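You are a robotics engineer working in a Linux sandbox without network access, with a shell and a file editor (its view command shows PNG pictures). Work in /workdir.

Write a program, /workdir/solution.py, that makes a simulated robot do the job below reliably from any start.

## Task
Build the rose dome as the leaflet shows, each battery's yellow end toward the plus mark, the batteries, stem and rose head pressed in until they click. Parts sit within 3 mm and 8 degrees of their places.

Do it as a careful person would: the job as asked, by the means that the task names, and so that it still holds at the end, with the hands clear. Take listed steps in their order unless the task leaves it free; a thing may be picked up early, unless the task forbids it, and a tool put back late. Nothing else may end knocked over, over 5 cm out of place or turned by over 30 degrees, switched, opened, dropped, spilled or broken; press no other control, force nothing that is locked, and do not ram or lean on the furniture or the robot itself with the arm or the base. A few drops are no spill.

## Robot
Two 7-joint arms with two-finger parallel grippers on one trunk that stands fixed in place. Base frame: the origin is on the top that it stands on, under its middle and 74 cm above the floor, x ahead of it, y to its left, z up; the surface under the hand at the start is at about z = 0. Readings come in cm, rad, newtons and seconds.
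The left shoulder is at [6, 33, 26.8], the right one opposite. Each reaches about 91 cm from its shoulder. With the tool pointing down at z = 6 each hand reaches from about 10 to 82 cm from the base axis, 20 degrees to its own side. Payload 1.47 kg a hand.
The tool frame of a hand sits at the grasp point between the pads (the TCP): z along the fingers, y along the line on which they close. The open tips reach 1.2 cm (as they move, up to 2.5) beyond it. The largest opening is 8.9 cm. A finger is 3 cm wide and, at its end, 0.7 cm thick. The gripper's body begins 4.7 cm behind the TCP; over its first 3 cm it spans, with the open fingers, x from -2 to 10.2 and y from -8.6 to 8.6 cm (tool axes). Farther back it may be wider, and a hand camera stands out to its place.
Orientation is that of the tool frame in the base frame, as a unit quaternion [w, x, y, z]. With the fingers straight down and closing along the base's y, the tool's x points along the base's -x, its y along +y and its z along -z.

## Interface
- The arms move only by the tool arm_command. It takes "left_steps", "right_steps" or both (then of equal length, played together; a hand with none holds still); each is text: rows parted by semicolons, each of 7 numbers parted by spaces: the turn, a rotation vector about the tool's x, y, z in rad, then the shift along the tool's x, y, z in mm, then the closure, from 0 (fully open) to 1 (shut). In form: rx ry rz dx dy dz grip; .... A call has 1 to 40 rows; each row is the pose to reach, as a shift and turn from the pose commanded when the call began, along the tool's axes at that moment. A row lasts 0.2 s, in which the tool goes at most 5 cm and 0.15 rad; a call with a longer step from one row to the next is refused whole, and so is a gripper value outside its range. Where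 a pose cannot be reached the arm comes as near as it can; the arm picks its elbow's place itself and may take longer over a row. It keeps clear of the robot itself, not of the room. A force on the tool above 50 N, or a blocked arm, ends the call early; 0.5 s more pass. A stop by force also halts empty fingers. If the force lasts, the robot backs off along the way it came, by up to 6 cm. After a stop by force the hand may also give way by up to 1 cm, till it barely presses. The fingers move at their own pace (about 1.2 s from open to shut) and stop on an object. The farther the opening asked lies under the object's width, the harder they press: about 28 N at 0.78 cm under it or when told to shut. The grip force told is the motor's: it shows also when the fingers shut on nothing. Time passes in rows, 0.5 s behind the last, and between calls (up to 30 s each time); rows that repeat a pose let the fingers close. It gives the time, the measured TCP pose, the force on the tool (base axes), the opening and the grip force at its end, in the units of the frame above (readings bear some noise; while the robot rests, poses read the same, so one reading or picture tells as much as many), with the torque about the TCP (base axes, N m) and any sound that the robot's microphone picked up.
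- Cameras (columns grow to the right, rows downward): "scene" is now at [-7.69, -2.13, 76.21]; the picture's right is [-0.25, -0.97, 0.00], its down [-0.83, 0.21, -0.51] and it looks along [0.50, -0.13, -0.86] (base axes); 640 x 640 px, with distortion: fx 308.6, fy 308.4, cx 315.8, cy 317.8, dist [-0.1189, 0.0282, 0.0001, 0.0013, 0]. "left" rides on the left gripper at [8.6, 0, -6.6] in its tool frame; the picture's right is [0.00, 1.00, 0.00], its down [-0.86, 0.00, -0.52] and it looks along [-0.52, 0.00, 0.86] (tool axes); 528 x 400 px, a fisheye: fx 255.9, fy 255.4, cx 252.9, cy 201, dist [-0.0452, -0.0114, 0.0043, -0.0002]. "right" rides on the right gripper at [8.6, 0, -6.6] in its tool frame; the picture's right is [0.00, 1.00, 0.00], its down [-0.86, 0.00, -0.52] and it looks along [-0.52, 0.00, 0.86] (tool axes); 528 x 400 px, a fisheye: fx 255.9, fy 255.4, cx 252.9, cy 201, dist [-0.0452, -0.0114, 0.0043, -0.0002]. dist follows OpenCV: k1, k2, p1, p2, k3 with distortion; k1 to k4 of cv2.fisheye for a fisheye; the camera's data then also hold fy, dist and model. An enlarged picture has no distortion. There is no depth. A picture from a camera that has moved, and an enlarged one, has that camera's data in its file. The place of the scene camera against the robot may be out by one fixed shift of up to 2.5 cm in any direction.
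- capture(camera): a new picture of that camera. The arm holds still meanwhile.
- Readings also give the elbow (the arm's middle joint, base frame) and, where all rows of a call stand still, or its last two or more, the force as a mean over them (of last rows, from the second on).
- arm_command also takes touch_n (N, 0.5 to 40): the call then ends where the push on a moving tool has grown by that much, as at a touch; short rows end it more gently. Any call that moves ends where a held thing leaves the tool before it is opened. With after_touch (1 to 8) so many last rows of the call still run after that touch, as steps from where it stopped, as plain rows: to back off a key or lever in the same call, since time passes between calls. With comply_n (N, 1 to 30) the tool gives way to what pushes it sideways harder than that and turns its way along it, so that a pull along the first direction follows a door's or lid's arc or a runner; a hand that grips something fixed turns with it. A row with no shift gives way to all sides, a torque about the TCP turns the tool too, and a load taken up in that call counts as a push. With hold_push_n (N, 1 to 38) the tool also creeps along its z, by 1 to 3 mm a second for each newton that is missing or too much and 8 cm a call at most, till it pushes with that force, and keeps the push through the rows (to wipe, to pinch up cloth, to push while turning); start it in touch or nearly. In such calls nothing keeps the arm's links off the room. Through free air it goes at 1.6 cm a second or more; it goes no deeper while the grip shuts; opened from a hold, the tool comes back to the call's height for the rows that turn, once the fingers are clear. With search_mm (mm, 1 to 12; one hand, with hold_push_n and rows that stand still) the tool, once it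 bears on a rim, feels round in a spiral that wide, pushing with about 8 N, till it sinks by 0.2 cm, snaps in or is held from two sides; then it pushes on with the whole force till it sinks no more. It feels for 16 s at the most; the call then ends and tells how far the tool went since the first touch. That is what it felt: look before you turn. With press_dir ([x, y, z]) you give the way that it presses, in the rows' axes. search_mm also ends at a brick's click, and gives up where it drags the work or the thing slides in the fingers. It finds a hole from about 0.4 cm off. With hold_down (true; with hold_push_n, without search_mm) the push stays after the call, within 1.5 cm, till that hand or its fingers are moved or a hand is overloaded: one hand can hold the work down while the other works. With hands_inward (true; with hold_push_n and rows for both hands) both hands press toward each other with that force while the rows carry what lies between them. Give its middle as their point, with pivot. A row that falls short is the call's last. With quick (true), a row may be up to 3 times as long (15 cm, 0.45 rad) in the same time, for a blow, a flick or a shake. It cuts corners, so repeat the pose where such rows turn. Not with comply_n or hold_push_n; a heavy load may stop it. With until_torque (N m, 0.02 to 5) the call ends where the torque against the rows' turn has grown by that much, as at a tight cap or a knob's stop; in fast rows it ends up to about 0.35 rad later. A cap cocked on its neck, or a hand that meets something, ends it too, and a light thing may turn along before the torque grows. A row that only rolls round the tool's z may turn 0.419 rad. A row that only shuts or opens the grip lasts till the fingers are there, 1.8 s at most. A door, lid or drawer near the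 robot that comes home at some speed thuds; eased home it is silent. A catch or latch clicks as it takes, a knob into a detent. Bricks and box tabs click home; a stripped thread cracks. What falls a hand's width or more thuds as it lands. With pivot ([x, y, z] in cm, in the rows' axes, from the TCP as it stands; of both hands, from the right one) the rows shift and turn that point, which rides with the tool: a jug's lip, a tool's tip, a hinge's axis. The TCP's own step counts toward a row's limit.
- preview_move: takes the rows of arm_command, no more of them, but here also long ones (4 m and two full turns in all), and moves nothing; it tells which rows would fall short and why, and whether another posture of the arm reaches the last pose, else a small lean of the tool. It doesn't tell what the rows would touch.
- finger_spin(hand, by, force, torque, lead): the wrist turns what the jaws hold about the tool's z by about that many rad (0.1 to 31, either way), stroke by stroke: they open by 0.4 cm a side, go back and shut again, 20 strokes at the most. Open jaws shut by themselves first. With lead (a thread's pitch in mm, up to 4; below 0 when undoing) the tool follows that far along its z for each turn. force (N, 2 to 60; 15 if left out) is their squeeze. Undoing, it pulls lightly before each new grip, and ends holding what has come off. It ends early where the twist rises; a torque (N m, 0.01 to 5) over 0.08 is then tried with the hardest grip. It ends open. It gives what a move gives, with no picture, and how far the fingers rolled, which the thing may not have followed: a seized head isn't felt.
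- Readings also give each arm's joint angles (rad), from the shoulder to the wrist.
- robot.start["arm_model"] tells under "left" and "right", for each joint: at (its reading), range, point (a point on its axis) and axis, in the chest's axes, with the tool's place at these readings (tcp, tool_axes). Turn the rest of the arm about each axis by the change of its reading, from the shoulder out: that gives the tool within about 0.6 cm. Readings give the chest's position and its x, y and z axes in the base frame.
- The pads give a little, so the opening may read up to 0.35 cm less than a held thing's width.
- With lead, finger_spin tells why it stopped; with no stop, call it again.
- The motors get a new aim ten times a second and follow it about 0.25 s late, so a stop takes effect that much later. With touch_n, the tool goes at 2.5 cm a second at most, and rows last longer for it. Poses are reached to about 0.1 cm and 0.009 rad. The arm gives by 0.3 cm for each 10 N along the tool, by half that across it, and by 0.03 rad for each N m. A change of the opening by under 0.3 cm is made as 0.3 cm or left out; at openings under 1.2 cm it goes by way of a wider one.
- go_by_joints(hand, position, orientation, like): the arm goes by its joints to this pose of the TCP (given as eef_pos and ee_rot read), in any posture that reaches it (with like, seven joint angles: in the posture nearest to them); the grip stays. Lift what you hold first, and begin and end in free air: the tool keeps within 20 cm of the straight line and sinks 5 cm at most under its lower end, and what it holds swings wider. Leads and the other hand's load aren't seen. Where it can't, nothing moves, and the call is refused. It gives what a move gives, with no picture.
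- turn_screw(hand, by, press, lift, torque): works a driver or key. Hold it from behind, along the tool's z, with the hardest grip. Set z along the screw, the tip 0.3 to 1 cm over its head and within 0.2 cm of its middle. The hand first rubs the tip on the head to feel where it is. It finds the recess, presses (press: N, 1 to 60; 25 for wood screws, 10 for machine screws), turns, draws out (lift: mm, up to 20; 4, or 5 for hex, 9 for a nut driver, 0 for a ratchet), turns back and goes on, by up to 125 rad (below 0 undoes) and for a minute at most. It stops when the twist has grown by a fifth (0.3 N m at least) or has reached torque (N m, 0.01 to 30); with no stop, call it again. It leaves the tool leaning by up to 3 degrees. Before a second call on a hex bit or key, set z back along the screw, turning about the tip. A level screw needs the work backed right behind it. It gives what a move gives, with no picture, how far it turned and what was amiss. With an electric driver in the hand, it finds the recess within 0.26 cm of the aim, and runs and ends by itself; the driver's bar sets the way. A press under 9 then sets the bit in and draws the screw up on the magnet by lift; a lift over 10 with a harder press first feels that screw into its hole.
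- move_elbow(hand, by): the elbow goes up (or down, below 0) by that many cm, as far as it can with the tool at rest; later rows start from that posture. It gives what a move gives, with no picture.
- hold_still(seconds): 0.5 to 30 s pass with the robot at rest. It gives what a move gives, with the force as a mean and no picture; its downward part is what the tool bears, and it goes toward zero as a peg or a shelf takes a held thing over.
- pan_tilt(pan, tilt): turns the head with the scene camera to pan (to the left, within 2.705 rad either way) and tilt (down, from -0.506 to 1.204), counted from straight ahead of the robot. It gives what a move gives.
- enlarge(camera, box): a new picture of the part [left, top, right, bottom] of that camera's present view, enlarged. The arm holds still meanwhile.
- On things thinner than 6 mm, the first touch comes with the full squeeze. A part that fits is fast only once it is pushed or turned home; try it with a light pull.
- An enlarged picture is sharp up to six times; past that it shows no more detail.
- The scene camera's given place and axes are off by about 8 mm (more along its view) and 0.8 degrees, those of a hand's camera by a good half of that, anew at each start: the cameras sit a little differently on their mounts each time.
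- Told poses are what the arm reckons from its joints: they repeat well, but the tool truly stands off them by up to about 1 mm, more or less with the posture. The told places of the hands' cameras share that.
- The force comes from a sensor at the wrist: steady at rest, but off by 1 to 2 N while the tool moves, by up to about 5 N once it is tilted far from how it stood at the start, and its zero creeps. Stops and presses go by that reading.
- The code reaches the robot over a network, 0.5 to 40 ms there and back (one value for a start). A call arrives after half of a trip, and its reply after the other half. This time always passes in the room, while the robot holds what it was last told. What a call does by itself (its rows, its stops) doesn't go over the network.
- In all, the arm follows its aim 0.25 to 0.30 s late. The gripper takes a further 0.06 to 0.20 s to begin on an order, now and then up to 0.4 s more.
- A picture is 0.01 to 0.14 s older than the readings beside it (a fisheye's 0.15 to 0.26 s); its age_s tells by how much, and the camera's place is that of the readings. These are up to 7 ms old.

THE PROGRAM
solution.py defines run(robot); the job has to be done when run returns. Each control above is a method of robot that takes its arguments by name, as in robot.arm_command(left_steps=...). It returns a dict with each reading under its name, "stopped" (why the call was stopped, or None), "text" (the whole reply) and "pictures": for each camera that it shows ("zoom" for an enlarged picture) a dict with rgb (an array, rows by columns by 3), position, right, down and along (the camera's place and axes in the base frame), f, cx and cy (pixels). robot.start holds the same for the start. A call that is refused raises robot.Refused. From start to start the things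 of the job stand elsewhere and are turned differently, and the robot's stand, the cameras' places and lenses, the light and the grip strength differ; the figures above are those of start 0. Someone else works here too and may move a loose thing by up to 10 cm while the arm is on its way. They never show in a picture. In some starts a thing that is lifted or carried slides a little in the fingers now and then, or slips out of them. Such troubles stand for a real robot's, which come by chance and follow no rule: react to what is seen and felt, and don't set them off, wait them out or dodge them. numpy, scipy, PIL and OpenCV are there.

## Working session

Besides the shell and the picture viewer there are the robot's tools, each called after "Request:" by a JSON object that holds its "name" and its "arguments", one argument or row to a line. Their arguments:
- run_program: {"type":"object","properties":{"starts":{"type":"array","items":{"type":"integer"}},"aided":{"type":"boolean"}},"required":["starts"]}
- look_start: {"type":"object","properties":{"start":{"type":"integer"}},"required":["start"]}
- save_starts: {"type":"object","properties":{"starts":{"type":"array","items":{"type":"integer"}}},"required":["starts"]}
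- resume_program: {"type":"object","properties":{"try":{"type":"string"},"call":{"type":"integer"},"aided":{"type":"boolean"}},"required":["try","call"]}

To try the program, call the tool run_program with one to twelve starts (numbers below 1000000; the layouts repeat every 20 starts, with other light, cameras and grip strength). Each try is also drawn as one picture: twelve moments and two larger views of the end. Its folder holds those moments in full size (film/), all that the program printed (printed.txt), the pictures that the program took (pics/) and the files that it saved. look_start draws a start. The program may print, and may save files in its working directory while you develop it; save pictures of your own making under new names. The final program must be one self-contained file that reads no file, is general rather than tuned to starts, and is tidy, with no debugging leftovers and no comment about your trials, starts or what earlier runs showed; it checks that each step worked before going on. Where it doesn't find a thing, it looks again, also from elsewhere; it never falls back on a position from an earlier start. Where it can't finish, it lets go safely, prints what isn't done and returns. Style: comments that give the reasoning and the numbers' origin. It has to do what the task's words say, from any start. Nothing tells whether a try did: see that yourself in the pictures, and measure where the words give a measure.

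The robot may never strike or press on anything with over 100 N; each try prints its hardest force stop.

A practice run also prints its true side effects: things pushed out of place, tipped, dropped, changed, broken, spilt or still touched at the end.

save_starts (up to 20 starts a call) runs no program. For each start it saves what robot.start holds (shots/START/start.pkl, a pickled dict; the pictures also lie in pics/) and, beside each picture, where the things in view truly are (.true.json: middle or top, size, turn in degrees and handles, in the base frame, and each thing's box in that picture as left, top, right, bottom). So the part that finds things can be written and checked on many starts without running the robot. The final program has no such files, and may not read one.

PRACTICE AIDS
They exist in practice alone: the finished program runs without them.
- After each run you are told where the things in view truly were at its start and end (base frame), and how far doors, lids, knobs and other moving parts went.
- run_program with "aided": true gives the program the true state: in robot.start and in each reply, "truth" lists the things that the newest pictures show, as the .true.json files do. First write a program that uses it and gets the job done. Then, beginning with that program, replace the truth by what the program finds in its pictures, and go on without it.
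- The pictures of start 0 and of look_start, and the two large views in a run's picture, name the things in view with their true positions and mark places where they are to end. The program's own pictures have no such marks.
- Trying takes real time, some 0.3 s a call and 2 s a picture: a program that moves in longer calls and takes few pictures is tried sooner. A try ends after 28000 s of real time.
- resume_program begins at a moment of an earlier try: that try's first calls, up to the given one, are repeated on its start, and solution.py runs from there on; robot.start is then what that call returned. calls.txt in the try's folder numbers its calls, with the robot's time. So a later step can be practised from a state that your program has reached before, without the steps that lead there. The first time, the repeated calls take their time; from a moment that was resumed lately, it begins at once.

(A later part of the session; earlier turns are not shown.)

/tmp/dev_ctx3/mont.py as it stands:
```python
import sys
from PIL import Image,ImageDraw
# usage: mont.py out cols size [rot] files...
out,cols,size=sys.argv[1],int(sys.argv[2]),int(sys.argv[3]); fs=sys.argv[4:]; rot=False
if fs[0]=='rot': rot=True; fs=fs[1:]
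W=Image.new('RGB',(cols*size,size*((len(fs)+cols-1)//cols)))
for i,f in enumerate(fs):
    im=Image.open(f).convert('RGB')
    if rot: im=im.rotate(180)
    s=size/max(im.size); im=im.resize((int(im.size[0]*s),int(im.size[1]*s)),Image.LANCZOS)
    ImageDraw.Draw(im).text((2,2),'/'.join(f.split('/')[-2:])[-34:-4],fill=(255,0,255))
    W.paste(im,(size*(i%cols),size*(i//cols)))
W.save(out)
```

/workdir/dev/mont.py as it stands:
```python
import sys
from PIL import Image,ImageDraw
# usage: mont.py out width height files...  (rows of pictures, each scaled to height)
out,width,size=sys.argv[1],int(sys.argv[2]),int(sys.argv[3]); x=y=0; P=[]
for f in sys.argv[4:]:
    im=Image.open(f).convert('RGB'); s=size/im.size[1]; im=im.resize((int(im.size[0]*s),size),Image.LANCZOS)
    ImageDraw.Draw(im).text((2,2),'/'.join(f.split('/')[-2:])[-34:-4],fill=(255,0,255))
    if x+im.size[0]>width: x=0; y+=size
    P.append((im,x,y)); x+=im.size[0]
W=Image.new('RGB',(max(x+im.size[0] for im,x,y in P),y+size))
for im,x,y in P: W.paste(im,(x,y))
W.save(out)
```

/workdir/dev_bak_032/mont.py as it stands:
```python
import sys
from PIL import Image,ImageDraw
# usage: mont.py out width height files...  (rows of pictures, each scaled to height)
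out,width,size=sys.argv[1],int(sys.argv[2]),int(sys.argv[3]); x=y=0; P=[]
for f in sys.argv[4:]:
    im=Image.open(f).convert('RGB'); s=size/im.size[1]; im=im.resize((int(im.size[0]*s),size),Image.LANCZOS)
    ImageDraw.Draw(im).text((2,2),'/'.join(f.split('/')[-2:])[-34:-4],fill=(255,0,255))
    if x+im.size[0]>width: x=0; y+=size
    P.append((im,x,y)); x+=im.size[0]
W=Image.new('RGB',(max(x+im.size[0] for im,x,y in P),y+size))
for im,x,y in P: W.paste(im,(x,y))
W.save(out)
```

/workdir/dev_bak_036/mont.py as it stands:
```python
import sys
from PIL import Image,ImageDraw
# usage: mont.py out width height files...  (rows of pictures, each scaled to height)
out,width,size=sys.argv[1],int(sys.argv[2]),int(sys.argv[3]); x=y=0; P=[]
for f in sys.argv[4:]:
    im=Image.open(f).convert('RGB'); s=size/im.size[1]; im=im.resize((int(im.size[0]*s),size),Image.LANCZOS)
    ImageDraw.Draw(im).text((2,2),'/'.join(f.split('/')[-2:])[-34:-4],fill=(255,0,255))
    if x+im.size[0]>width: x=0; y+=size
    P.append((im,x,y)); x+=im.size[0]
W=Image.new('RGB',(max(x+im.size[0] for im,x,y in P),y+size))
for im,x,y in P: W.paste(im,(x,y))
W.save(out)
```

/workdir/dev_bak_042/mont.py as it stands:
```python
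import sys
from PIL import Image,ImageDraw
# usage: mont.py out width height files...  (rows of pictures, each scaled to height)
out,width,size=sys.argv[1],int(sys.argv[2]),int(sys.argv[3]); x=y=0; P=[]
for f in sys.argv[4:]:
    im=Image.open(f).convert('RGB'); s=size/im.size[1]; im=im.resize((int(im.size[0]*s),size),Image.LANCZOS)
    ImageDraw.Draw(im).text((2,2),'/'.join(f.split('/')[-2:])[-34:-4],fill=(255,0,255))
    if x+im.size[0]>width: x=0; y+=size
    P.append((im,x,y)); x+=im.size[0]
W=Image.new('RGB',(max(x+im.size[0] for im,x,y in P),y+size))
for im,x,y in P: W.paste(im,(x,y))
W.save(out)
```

```bash
cd /workdir; tail -45 runs/047_start134/log.txt | cut -c1-230; python3 dev/mont.py /tmp/m.png 1600 400 runs/047_start134/s008* runs/047_start134/s010* runs/047_start134/s011* runs/047_start134/s012*
```

```text
  [004_tips cpu 12]
tips left 1.0 free [0.002, 0.013, 0.006] [ 0.02 -0.11 -0.78]
mount left [ 0.03 -0.12 -0.8 ] [0. 0. 0.] [15.12  9.77 -0.  ] 16.6 [0.01 0.01 0.   0.01 0.01]
things [('leaflet', [50.6, 5.9, 0.0]), ('board', [39.1, 43.1, 0.0]), ('rest', [23.0, 27.7, 0.0]), ('base', [15.1, 9.8, -0.0]), ('cover', [34.8, -6.0, 0.0]), ('head', [28.8, 33.6, 2.5]), ('dome', [44.8, -29.1, 0.0]), ('bow', [21.1,
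===== battery 110.8
plan battery 21 [(1.7, 'l', -0.0, 0.7), (2.0, 'r', -0.0, 0.7), (2.6, 'l', 0.22, 0.73)]
  [005_glance_battery cpu 13]
glance battery left [38.65  6.92  0.  ] missing []
plan battery 21 [(1.6, 'l', -0.0, 0.7), (2.0, 'r', -0.0, 0.7), (2.5, 'l', 0.22, 0.73)]
  [006_take_battery cpu 15]
gauge [38.67  6.9  -0.1 ] moved [ 0.02 -0.02 -0.1 ] yaw -173.3 tilt 0.0 score 0.77
closed 1.44 27.9 off [-0.06  0.02  0.01] F [ 0.3 -0.3  0. ]
  [007_base cpu 16]
base [15.13  9.75  0.02] moved [-0.05 -0.06  0.02] yaw 16.5 score 0.77 top [0. 0. 0.] 0.77
backdrop [0. 0. 0.]
  [008_held_battery cpu 16]
held [ 0.07 -0.01  0.  ] [-0.01  0.02  0.23] score 0.90 gap 1.44
SLIP battery [15.94  7.16  4.65] 0.0 18.5 stopped in row 10 (left hand): the held thing left the tool; the commanded pose is now the measured one
  [009_base cpu 17]
base [15.11  9.75 -0.  ] moved [-0.02 -0.01 -0.02] yaw 16.4 score 0.73 top [-0.  0. -0.] 0.73
  [010_inspect_battery cpu 17]
inspect [-0.03  0.02  0.74] turn 2.5 score 0.50
TROUBLE battery it sits loose, 0.7 cm and 3 degrees off its place
===== battery 158.4
plan battery 20 [(2.7, 'l', 0.22, 3.8), (2.9, 'l', -0.22, 3.84), (3.2, 'l', -0.22, 3.8)]
  [011_take_battery cpu 19]
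gauge [15.9   7.11  3.46] moved [ 0.03 -0.02  0.04] yaw 14.4 tilt 11.5 score 0.55
TROUBLE battery the fingers met something on their way down
===== battery 177.6
plan battery 20 [(2.9, 'l', -0.22, 3.84), (2.9, 'l', -0.22, 3.88), (3.8, 'l', -0.0, 3.81)]
  [012_take_battery cpu 20]
gauge [15.89  7.16  3.42] moved [-0.01  0.05 -0.04] yaw 14.9 tilt 11.5 score 0.72
TROUBLE battery the fingers met something on their way down
===== battery 197.1
plan battery 20 [(3.3, 'l', -0.22, 3.84), (3.6, 'l', -0.0, 3.76), (3.8, 'r', -0.22, 3.84)]
  [013_take_battery cpu 22]
gauge [15.88  7.1   3.39] moved [-0.02 -0.06 -0.03] yaw 15.2 tilt 11.5 score 0.55
TROUBLE battery the fingers met something on their way down
===== battery 217.5
plan battery 20 [(4.0, 'l', -0.0, 3.73), (4.2, 'l', -0.0, 3.73), (4.4, 'l', 0.42, 3.79)]
  [014_take_battery cpu 23]
gauge [15.87  7.13  3.4 ] moved [-0.    0.03  0.02] yaw 14.8 tilt 11.5 score 0.62
TROUBLE battery the fingers met something on their way down
GAVE UP the battery would not go in
END 251.1
```

View /tmp/m.png

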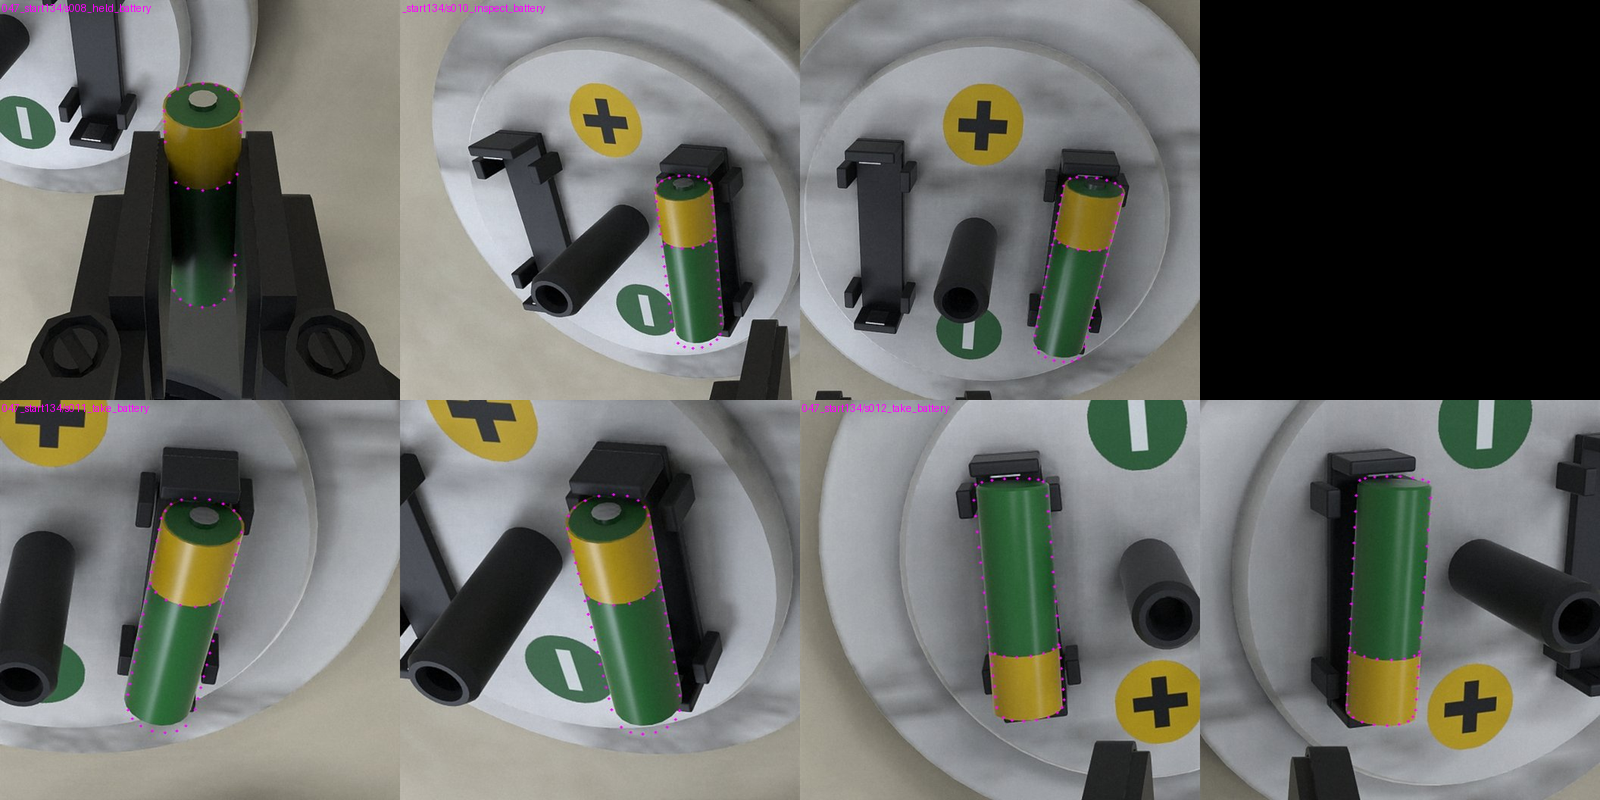

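```bash
cd /workdir; cat dev/c_cam.py dev/d_parts.py
```

```text
# ---------------------------------------------------------------- pictures

class View:
    """A picture with its camera: maps points of the base frame to pixels and back."""

    def __init__(self, picture, mount=Pose(), tool=None, gap=FULL_GAP, load=()):
        self.rgb, self.tool, self.gap, self.load = picture["rgb"], tool, gap, load
        axes = np.column_stack([picture[k] for k in ("right", "down", "along")])
        self.told = Pose(picture["position"], Rotation.from_matrix(axes).as_matrix())
        self.camera = self.told * mount
        self.focal = np.array([picture["f"], picture.get("fy", picture["f"])])
        self.centre = np.array([picture["cx"], picture["cy"]])
        self.model, self.dist = picture.get("model"), picture.get("dist")
        self.size = np.array(self.rgb.shape[1::-1])

    def pixels(self, points, camera=None):
        c = (camera or self.camera).inverse()(points)
        flat = c[..., :2] / np.maximum(c[..., 2:], 1e-3)
        k = self.dist
        if self.model == "fisheye":
            angle = np.arctan2(length(c[..., :2]), c[..., 2])
            flat = unit(c[..., :2]) * (angle * np.polyval([*k[::-1], 1], angle ** 2))[..., None]
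        elif k is not None:
            a, b, r2 = flat[..., 0], flat[..., 1], np.minimum((flat ** 2).sum(-1), 4)
            s = np.polyval([k[4], k[1], k[0], 1], r2)
            flat = np.stack([a * s + 2 * k[2] * a * b + k[3] * (r2 + 2 * a * a),
                             b * s + k[2] * (r2 + 2 * b * b) + 2 * k[3] * a * b], -1)
        return flat * self.focal + self.centre

    def rays(self, pixels):
        """Directions through these pixels; for enlarged pictures, which have no distortion."""
        flat = (np.asarray(pixels, float) - self.centre) / self.focal
        return unit(np.concatenate([flat, np.ones_like(flat[..., :1])], -1)) @ self.camera.R.T

    @cached_property
    def shades(self):
        """Log of the colours, so that a step between two colours is the same in any light."""
        return np.log(cv2.GaussianBlur(self.rgb.astype(np.float32), (0, 0), 1.0) + 10)

    def scale(self, point):
        """Pixels per cm at this point."""
        return self.focal[0] / max(self.camera.axis @ (point - self.camera.p), 5.0)

    def shows(self, points):
        """Which points lie in the picture and not behind the camera's own fingers or their load."""
        pixels = self.pixels(points)
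        seen = ((pixels > 3) & (pixels < self.size - 4)).all(-1)
        if self.tool is not None:
            back, tip = self.tool.inverse(), tip_reach(self.gap)
            eye = back(self.camera.p)
            way = back(points) - eye + 1e-9
            for side in (1, -1):
                corners = np.array([[-FINGER_HALF, side * (self.gap / 2 - 0.04), -9],
                                    [FINGER_HALF, side * (self.gap / 2 + 1.3), tip + 0.1]])
                hits = (corners[:, None] - eye) / way.reshape(-1, 3)
                enter, leave = hits.min(0).max(1), hits.max(0).min(1)
                seen &= ~((enter < leave) & (enter < 1.03)).reshape(seen.shape)
            for *middle, radius in self.load:
                share = np.clip(way @ (middle - eye) / (way ** 2).sum(-1), 0, 1)
                seen &= length(eye + share[..., None] * way - middle) > radius
        return seen


def sample(image, pixels):
    pixels = np.asarray(pixels, np.float32)
    return cv2.remap(image, pixels[..., 0], pixels[..., 1], cv2.INTER_LINEAR,
                     borderMode=cv2.BORDER_REPLICATE)


# ---------------------------------------------------------------- fitting outlines

# An outline is a function from the eye's place, in the thing's own frame, to rows of 12
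# numbers: a point on a visible edge, the edge's direction, the way out of the shape, and
# a cue, weights on log red, green and blue whose sum is higher inside than outside.
DARK = np.array([-0.33, -0.33, -0.33])
BRIGHT = -DARK
YELLOW = np.array([0.4, 0.4, -0.8])
GREEN = np.array([-1.0, 0.8, -0.2])
RED = np.array([0.8, -0.9, -0.1])
WOOD = np.array([1.6, -1.0, -0.8])
PAPER = np.array([-2.0, 0.0, 2.0])
ANY = np.zeros(3)   # any change of colour


def edge_rows(points, along, out, cue):
    return np.hstack([np.broadcast_to(a, np.shape(points)) for a in (points, along, out, cue)])


def rim(z, radius, cue, eye=None, side=1, middle=(0, 0), n=40):
    """A level circle; with eye only its near half (side 1) or far half (side -1)."""
    out = heading(np.arange(n) * TURN / n)
    if eye is not None:
        out = out[side * (out @ eye - radius) > 0.1 * length(eye[:2])]
    return edge_rows(at_height(middle, z) + radius * out, np.cross(UP, out), out, cue)


def stroke(a, b, out, cue, n=10):
    """A straight edge from a to b."""
    a, b = np.array(a, float), np.array(b, float)
    return edge_rows(a + np.linspace(0.08, 0.92, n)[:, None] * (b - a), unit(b - a), out, cue)


def flanks(low, high, radius, cue, eye, n=10):
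    """The two straight sides of an upright cylinder; none when it is seen end on."""
    if length(eye[:2]) < max(1.5 * radius, 0.15 * abs(eye[2])):
        return np.zeros((0, 12))
    spread = np.arccos(radius / length(eye[:2]))
    outs = heading(bearing(eye) + np.array([spread, -spread]))
    return np.vstack([stroke(radius * out + low * UP, radius * out + high * UP, out, cue, n)
                      for out in outs])


def turned(pose, rows):
    """Rows given in the frame pose."""
    return np.hstack([pose(rows[:, :3]), rows[:, 3:6] @ pose.R.T, rows[:, 6:9] @ pose.R.T, rows[:, 9:]])


def moved(pose, outline):
    """The outline of a thing that has this pose."""
    return lambda eye: turned(pose, outline(pose.inverse()(eye)))


def all_round(outline):
    """The points of an outline, seen from above and from four sides."""
    return np.vstack([outline(100 * UP + 60 * way)[:, :3] for way in (X, Y, -X, -Y)])


def in_picture(view, pose, outline):
    """The outline's visible rows, with their pixels and outward normals in the picture."""
    rows = outline(pose.inverse()(view.camera.p))
    rows = rows[view.shows(pose(rows[:, :3]))]
    pixels = view.pixels(pose(rows[:, :3]))
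    along, out = (view.pixels(pose(rows[:, :3] + 0.01 * rows[:, k:k + 3])) - pixels for k in (3, 6))
    normals = unit(along)[:, ::-1] * [1, -1]
    return rows, pixels, normals * np.sign((normals * out).sum(1, keepdims=True))


def contrast(steps, cues):
    """How well colour steps (inside minus outside; last axis) agree with their cues."""
    return np.where(cues.any(-1), (steps * cues).sum(-1), length(steps) * 0.58)


def find_edges(view, pose, outline, reach):
    """For each outline point the best edge within reach cm, across the outline.

    Gives the points, the edges' pixels, their normals and their weights (0: no edge).
    """
    rows, pixels, normals = in_picture(view, pose, outline)
    if not len(rows):
        return rows[:, :3], pixels, normals, np.zeros(0)
    span = max(reach * view.scale(pose.p), 3.5)
    pitch = max(0.5, span / 30)
    across = np.arange(-span - 3 * pitch, span + 3 * pitch, pitch)
    grid = pixels[:, None] + across[:, None] * normals[:, None]
    sideways = normals[:, None, ::-1] * [1, -1]
    profile = sum(sample(view.shades, grid + s * sideways) for s in (-1.5, 0, 1.5)) / 3
    blur = max(1.0, pitch)
    # Scaled so that a sharp edge gives about the size of its step.
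    steps = -ndimage.gaussian_filter1d(profile, blur / pitch, axis=1, order=1) * (3 + 2 * blur) / pitch
    strength = contrast(steps, rows[:, None, 9:])
    peaks = (strength[:, 1:-1] >= strength[:, :-2]) & (strength[:, 1:-1] > strength[:, 2:])
    merit = np.sqrt(np.maximum(strength[:, 1:-1], 0)) * peaks * np.exp(-(across[1:-1] / span) ** 2)
    best, each = merit.argmax(1) + 1, np.arange(len(rows))
    left, top, right = (strength[each, best + k] for k in (-1, 0, 1))
    offset = across[best] + pitch * np.clip((left - right) / (2 * (left - 2 * top + right) - 1e-9), -1, 1)
    weights = np.clip((top - 0.05) / 0.12, 0, 1) * (merit.max(1) > 0)
    return rows[:, :3], pixels + offset[:, None] * normals, normals, weights


def beside(view, pose, edges, camera=None):
    """How far (cm) an outline's points lie beside the edges that were found for them."""
    points, pixels, normals, _ = edges
    return ((view.pixels(pose(points), camera) - pixels) * normals).sum(1) / view.scale(pose.p)


def solve_edges(misses, weights, spread, tolerance, start):
    """Robust Gauss-Newton: the numbers, expected within spread of 0, that make misses small."""
    x = start.copy()
    for _ in range(4):
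        miss = misses(x)
        J = np.column_stack([(misses(x + 1e-4 * e) - miss) / 1e-4 for e in np.eye(len(x))])
        # Neighbouring edge points err together, so each counts as a quarter of a measurement.
        w = weights / (1 + (miss / tolerance) ** 2) ** 2 / (2 * tolerance) ** 2
        x -= np.linalg.solve(J.T @ (J * w[:, None]) + np.diag(spread ** -2.0),
                             J.T @ (w * miss) + x / spread ** 2)
    return x


def fit(views, outline, guess, spread, reach=0.3, frame=np.eye(3)):
    """Move the pose guess till the outline lies on the edges in all views.

    spread: how far the guess may be off along (cm) and about (rad) the axes of frame.
    Gives the pose and the share of the outline that has an edge on it.
    """
    def posed(x):
        return Pose(guess.p + frame @ x[:3], rot(frame @ x[3:]) @ guess.R)

    def misses(x):
        return np.concatenate([beside(view, posed(x), edges) for view, edges in zip(views, found)])

    x, finest = np.zeros(6), 1.0 / min(view.scale(guess.p) for view in views)
    for share in (1, 0.7, 0.45, 0.3, 0.2, 0.2):
        found = [find_edges(view, posed(x), outline, reach * share) for view in views]
        weights = np.concatenate([f[3] for f in found])
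        if weights.sum() < 6:
            return guess, 0.0
        x = solve_edges(misses, weights, np.array(spread, float), max(reach * share / 3, finest), x)
    return posed(x), float(np.mean(weights * (np.abs(misses(x)) < max(0.035, 1.5 * finest))))


def search(view, outline, guesses, reach, level=UP):
    """Slide each guess across the picture by up to reach cm; gives the best pose and its score.

    The shift is made in the plane at right angles to level.
    """
    scale = view.scale(guesses[0].p)
    shrink = max(1.0, reach * scale / 40, scale / 30)
    image = cv2.GaussianBlur(view.shades, (0, 0), 0.6 * shrink)
    n = int(reach * scale / shrink) + 1
    shifts = np.mgrid[-n:n + 1, -n:n + 1].reshape(2, -1).T * shrink
    shifts = shifts[length(shifts) <= reach * scale + shrink]
    best = guesses[0], 0.0
    for guess in guesses:
        rows, pixels, normals = in_picture(view, guess, outline)
        if len(rows) < 8:
            continue
        grid, side = pixels[:, None] + shifts, 1.5 * shrink * normals[:, None]
        strength = contrast(sample(image, grid - side) - sample(image, grid + side), rows[:, None, 9:])
        score = np.tanh(strength / 0.25).mean(0)
        if score.max() > best[1]:
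            anchor = guess(rows[:, :3].mean(0))
            ray = view.rays(view.pixels(anchor) + shifts[score.argmax()])
            reached = view.camera.p + ray * (level @ (anchor - view.camera.p)) / (level @ ray)
            best = guess.shifted(reached - anchor), float(score.max())
    return best


def scan(view, rows, yaws, middle, radius, pitch):
    """Try an outline, as seen from above, at every place of the table near middle and at each yaw.

    Gives the best few poses with their scores (0 to 1).
    """
    n, margin = int(radius / pitch), int(length(rows[:, :2]).max() / pitch) + 3
    grid = at_height(middle, 0) + pitch * np.mgrid[-n - margin:n + margin + 1, -n - margin:n + margin + 1,
                                                   0:1][..., 0].transpose(1, 2, 0)
    image = cv2.GaussianBlur(view.shades, (0, 0), max(0.01, 0.5 * pitch * view.scale(at_height(middle, 0)) - 1))
    # The picture is laid flat once for each height and cue, so that trying all places is a shift.
    kinds, kind = np.unique(np.column_stack([np.round(2 * rows[:, 2]) / 2, rows[:, 9:]]), axis=0, return_inverse=True)
    flat = [sample(image @ np.float32(k[1:] / 0.3), view.pixels(grid + k[0] * UP)) for k in kinds]
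    scores = np.zeros((len(yaws), 2 * n + 1, 2 * n + 1), np.float32)
    for score, yaw in zip(scores, yaws):
        at = turned(upright([0, 0, 0], yaw), rows)
        inside, outside = (np.rint(at[:, :2] / pitch + s * at[:, 6:8]).astype(int) + margin for s in (-1.1, 1.1))
        for k, (a, b), (c, d) in zip(kind.ravel(), inside, outside):
            step = flat[k][a:a + 2 * n + 1, b:b + 2 * n + 1] - flat[k][c:c + 2 * n + 1, d:d + 2 * n + 1]
            score += np.clip(step, -1, 1, out=step)
    places = grid[margin:-margin, margin:-margin]
    best = scores.max(0) / len(rows) * view.shows(places + rows[:, 2].max() * UP)
    found = []
    for _ in range(6):
        i, j = np.unravel_index(best.argmax(), best.shape)
        found.append((upright(places[i, j], yaws[scores[:, i, j].argmax()]), float(best[i, j])))
        best[length(places - places[i, j]) < 1.5 + 0.3 * margin * pitch] = 0
    return found


def crossing(eyes, points, guess):
    """Where the lines from the eyes through these points meet; guess settles what they leave open."""
    across = [np.eye(3) - np.outer(way, way) for way in unit(np.array(points) - eyes)]
    weak = 0.001 * np.eye(3)
    return np.linalg.solve(sum(across) + weak, sum(a @ eye for a, eye in zip(across, eyes)) + weak @ guess)


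def locate(views, outline, guesses, reach, spread):
    """Find an outline within reach cm of one of the guesses in each view, then fit it in all."""
    found = [search(view, outline, guesses, reach) for view in views]
    best = max(found, key=lambda f: f[1])[0]
    middle = best.R @ outline(100 * UP)[:, :3].mean(0)
    points = [pose.p + middle for pose, _ in found]
    met = crossing([view.camera.p for view in views], points, best.p + middle) - middle
    if spread[2] > 0.1 and length(met - best.p) < 3 * spread[2] + 0.3:
        best = Pose(met, best.R)
    return fit(views, outline, best, spread)


def calibrate(views, found, guess, tool):
    """The camera's true pose in its told frame; gives that mount and the thing's pose.

    All views but the last show one thing that stands on the table near the pose guess, the last
    one shows the hand's own fingertips with the tool at tool. found: their edges in each view.
    """
    def unpack(x):
        return Pose(x[:3], rot(x[3:6])), upright(at_height(guess.p, 0) + x[6:9], guess.yaw + x[9])

    def misses(x):
        mount, pose = unpack(x)
        return np.concatenate([beside(view, tool if view is views[-1] else pose, edges, view.told * mount)
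                               for view, edges in zip(views, found)])

    # A mount is off by about 5 mm and half a degree; the arm knows the table's height to 1 mm.
    spread = np.array([0.5, 0.5, 0.5, 0.01, 0.01, 0.01, 2, 2, 0.03, 0.2])
    # The arm's own errors don't enter the view of the fingertips, so that counts for much more.
    weights = np.concatenate([edges[3] for edges in found[:-1]] + [25 * found[-1][3]])
    x = np.zeros(10)
    for tolerance in (1.0, 0.3, 0.1):
        x = solve_edges(misses, weights, spread, tolerance, x)
    return unpack(x)


# ---------------------------------------------------------------- the parts' outlines

# Sizes are in cm, measured on the parts with the calibrated hand cameras. Each part's frame
# has its origin in the middle of its foot and z up, as it stands in the finished dome.
DECK, POST_TOP, POST_R = 2.4, 6.4, 0.675   # base: its deck and the post in the middle
PLINTH_R, PLINTH_TOP = 7.37, 1.6           # its marble foot, on which the dome stands
MARK_X, MARK_R = 3.41, 1.065               # the plus mark lies toward +x, the minus toward -x
CRADLE_Y, CRADLE_Z = 2.9, 2.63             # the floors of the two battery cradles
CELL_R, CELL_HALF = 0.72, 2.47             # battery; its yellow end lies toward +x
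STEM_R, PIN_R, STEM_LENGTH = 0.29, 0.33, 7.7
HUB_R, HUB_HOLE = 0.65, 0.35               # the tubes of the leaves and of the rose head
DOME_R, KNOB_R, KNOB_TOP, FLANGE = 6.05, 1.07, 20.8, 18.0
BOW_R = 1.49                               # the ring in the middle of the bow
BLOOM_Z, BLOOM_R = 4.2, 2.5                # the rose head's red ball
LEAFLET_BACK, LEAFLET_TOP = 14.3, 26.5     # its top edge, from its lower one


def base_outline(eye):
    rows = [rim(DECK, MARK_R, YELLOW, middle=(MARK_X, 0)), rim(DECK, MARK_R, GREEN, middle=(-MARK_X, 0)),
            rim(POST_TOP, POST_R, DARK, eye, -1, n=24), flanks(DECK + 0.5, POST_TOP, POST_R, DARK, eye)]
    for y in (CRADLE_Y, -CRADLE_Y):
        for side in (1, -1):
            z = DECK if side * (eye[1] - y) > 0 else CRADLE_Z
            edge = y + side * 0.675
            rows.append(stroke((-1.3, edge, z), (1.3, edge, z), side * Y, DARK, 6))
    return np.vstack(rows)


def upright_battery(eye):
    """With its yellow end up; the colour changes 1 cm from the middle."""
    rows = [flanks(-CELL_HALF, 1.0, CELL_R, GREEN, eye), flanks(1.0, CELL_HALF, CELL_R, YELLOW, eye, 6)]
    for z, radius, out, cue in ((1.0, CELL_R, -1, YELLOW - GREEN), (-CELL_HALF, CELL_R - 0.04, -1, GREEN),
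                                (CELL_HALF, CELL_R - 0.04, 1, YELLOW)):
        face_shows = z != 1.0 and out * (eye[2] - z) > 0   # the end faces are green
        edge = rim(z, radius, GREEN if face_shows else cue, at_height(eye, 0), -1 if face_shows else 1, n=16)
        edge[:, 6:9] = out * UP
        rows.append(edge)
    return np.vstack(rows)


battery_outline = moved(Pose(CELL_R * UP, rot(np.pi / 2 * Y)), upright_battery)


def mouth(z, way, radius, hole, cue, eye):
    """The open end of a tube at height z, facing up (way 1) or down: its hole, its lit face and its silhouette."""
    face_shows = way * (eye[2] - z) > 0
    edge = rim(z, radius, cue, eye, -1 if face_shows else 1, n=24)
    edge[:, 8] = way
    if way * (eye[2] - z) < 0.2 * length(eye[:2]):
        return edge
    return np.vstack([rim(z, hole, DARK, n=24), rim(z, radius, BRIGHT, eye, 1, n=24), edge])


def tube(height, radius, hole, cue, eye):
    """A short upright tube, seen from any side."""
    # Through a wide hole one sees the edge of its far end against what lies behind.
    near, far = (height, 0) if eye[2] > height / 2 else (0, height)
    through = rim(far, hole, -cue, n=24)
    sights = through[:, :3] + (eye - through[:, :3]) * (near - far) / (eye[2] - far)
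    return np.vstack([mouth(height, 1, radius, hole, cue, eye), mouth(0, -1, radius, hole, cue, eye),
                      through[length(sights[:, :2]) < hole - 0.15]])


def moss_outline(eye):
    """The cover's outer edge: all that shows of it when the rose stands over its collar."""
    return np.vstack([rim(2.35, 5.0, GREEN, eye, -1), rim(0, 5.22, GREEN, eye, 1)])


def cover_outline(eye):
    return np.vstack([mouth(4.0, 1, 1.21, 0.75, -YELLOW, eye), moss_outline(eye)])


def post_outline(eye):
    """The post's top, as it shows inside the cover's collar."""
    return np.vstack([rim(POST_TOP, 0.43, DARK, n=24), rim(POST_TOP, POST_R - 0.04, BRIGHT, n=24)])


def ring_outline(eye):
    lamps = [rim(1.1, 0.185, YELLOW, middle=1.755 * heading(k * TURN / 8), n=6) for k in range(8)]
    return np.vstack([rim(1.1, 2.2, BRIGHT, n=32), rim(1.1, 1.3, DARK, n=24), *lamps])


def stem_outline(eye):
    return np.vstack([flanks(2.6, STEM_LENGTH - 0.2, STEM_R, GREEN, eye, 20),
                      rim(STEM_LENGTH - 0.05, STEM_R - 0.04, GREEN, eye, -1, n=16),
                      rim(2.0, HUB_R, GREEN, eye, -1, n=16), rim(1.6, HUB_R, GREEN, eye, 1, n=16)])


def shaft_outline(low, top, eye):
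    """The bare end of the stem in the build, where it has all colours behind it."""
    return np.vstack([flanks(low, top - 0.1, STEM_R, ANY, eye, 14), rim(top - 0.05, STEM_R - 0.04, ANY, eye, -1, n=24)])


def stem_foot_outline(eye):
    """What shows of the stem below the fingers that hold it: its collar and the pin under that."""
    collar = rim(1.6, HUB_R, GREEN, eye, 1, n=48)
    return np.vstack([flanks(0.1, 1.0, PIN_R, GREEN, eye), rim(0.02, PIN_R, GREEN, eye, 1, n=24), collar[abs(collar[:, :3] @ unit(np.cross(eye, UP))) > PIN_R]])


def blades(corners, count, cue):
    """So many like leaves round the z axis; corners: one leaf's edge, anticlockwise."""
    rows = []
    for k in range(count):
        edge = np.transpose(corners) @ rot(k * TURN / count * UP).T
        rows += [stroke(a, b, unit(np.cross(b - a, UP)), cue, 2) for a, b in zip(edge, edge[1:])]
    return np.vstack(rows)


def leaves_outline(height, count, corners):
    edges = blades(corners, count, GREEN)
    return lambda eye: np.vstack([edges, tube(height, HUB_R, HUB_HOLE, GREEN, eye), flanks(0, 0.8, HUB_R, GREEN, eye, 4)])


pair_outline = leaves_outline(1.8, 2, [[0.89, 1.44, 2.23, 3.02, 3.81, 4.68, 3.81, 3.02, 2.23, 1.44, 0.89],
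                                       [-0.53, -0.88, -1.08, -0.99, -0.62, 0.0, 0.9, 1.27, 1.44, 1.14, 0.68],
                                       [0.86, 1.25, 1.6, 1.51, 1.65, 1.5, 1.62, 1.71, 1.5, 1.12, 0.99]])
trio_outline = leaves_outline(1.8, 3, [[0.8, 1.15, 1.65, 2.15, 2.65, 3.21, 2.65, 2.15, 1.65, 1.15, 0.8],
                                       [-0.21, -0.41, -0.58, -0.61, -0.47, -0.07, 0.71, 0.97, 0.98, 0.71, 0.38],
                                       [0.85, 1.19, 1.39, 1.38, 1.47, 1.25, 1.51, 1.48, 1.41, 1.13, 0.91]])
star_outline = leaves_outline(1.2, 5, [[0.89, 1.25, 1.61, 1.91, 1.61, 1.25, 0.89],
                                       [-0.34, -0.39, -0.27, 0.0, 0.27, 0.39, 0.34],
                                       [1.03, 1.12, 1.08, 1.02, 1.08, 1.12, 1.03]])
TAILS = turned(Pose(R=rot(np.radians(-50) * UP)), blades(
    [[1.6, 2.8, 3.7, 4.63, 4.62, 3.7, 2.8, 1.6], [-0.46, -0.59, -0.67, -0.75, 1.08, 0.84, 0.61, 0.33],
     [0.55, 0.53, 0.35, 0.16, 0.16, 0.35, 0.53, 0.55]], 2, RED))


def bow_outline(eye):
    """Its ring and two flat tails; the loops, along x, look different from every side."""
    return np.vstack([tube(1.39, BOW_R, 1.16, RED, eye), TAILS])


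def socket_outline(eye):
    """The green tube under the rose head, seen from any side."""
    rows = [flanks(0, 1.1, HUB_R - 0.02, GREEN, eye), rim(0, HUB_R - 0.02, GREEN, eye, 1 if eye[2] > 0 else -1, n=24)]
    if eye[2] < -0.3 * length(eye[:2]):
        rows.append(rim(0, HUB_HOLE, DARK, n=12))
    return np.vstack(rows)


def past_post(rows, eye, radius, top):
    """The rows that an upright post on the axis does not hide."""
    way = eye - rows[:, :3]
    sights = rows[:, :3] + np.linspace(0, 1, 8)[:, None, None] * way * (top - rows[:, 2:3]) / way[:, 2:]
    return rows[length(sights[..., :2]).min(0) > radius + 0.08]


def knob_outline(eye):
    """The gold knob on the dome, and its flange."""
    flange = np.vstack([rim(FLANGE, 1.7, YELLOW, eye, -1, n=48), rim(FLANGE - 0.4, 1.7, YELLOW, eye, 1, n=48)])
    return np.vstack([past_post(flange, eye, KNOB_R, KNOB_TOP), rim(KNOB_TOP - 0.05, 0.95, YELLOW, eye, -1, n=32),
                      flanks(KNOB_TOP - 1.1, KNOB_TOP - 0.4, KNOB_R, YELLOW, eye, 4)])


def band_outline(eye):
    """The dome's glass hardly shows; the gold band round its foot does."""
    return np.vstack([rim(0, DOME_R - 0.05, YELLOW + DARK, eye, 1, n=64), rim(0.35, DOME_R, YELLOW + DARK, eye, -1, n=64)])


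def near_arc(z, radius, cue, half, eye):
    """A level circle up to the angle half on either side of the eye; the dome's glass blurs the rest."""
    rows = rim(z, radius, cue, n=72)
    return rows[rows[:, 6:9] @ heading(bearing(eye)) > np.cos(half)]


plinth_outline = partial(near_arc, PLINTH_TOP, PLINTH_R, PAPER, 1.2)
dome_foot_outline = partial(near_arc, 0, DOME_R - 0.06, DARK, 0.9)   # on the marble its band is a dark line


def tips_outline(gap):
    """The ends and outer edges of the hand's own fingers, in the tool frame."""
    tip, outer = tip_reach(gap), gap / 2 + 0.73
    rows = np.vstack([stroke((FINGER_HALF, outer - 0.4, tip), (FINGER_HALF, outer, tip), UP, DARK, 8),
                      stroke((FINGER_HALF, outer, tip), (FINGER_HALF, outer, tip - 1.5), Y, DARK, 8)])
    return lambda eye: np.vstack([rows, rows * ([1, -1, 1] * 3 + [1] * 3)])


def slab_outline(half_x, half_y, top):
    corners = [(half_x, -half_y, top), (half_x, half_y, top), (-half_x, half_y, top), (-half_x, -half_y, top)]
    corners = np.array(corners + corners[:1])
    edges = np.vstack([stroke(a, b, unit(np.cross(b - a, UP)), WOOD, 14) for a, b in zip(corners, corners[1:])])
    return lambda eye: edges


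def leaflet_outline(eye):
    """Its sloping face: the lower edge runs along y through the origin, the top lies toward +x."""
    foot, top = np.array([0, 21, 0.1]), np.array([0.55 * LEAFLET_BACK, 21, 0.55 * LEAFLET_TOP])
    flip = np.array([1, -1, 1])
    return np.vstack([stroke(foot, foot * flip, -X, PAPER, 24), stroke(foot, top, Y, PAPER, 14),
                      stroke(foot * flip, top * flip, -Y, PAPER, 14)])
```

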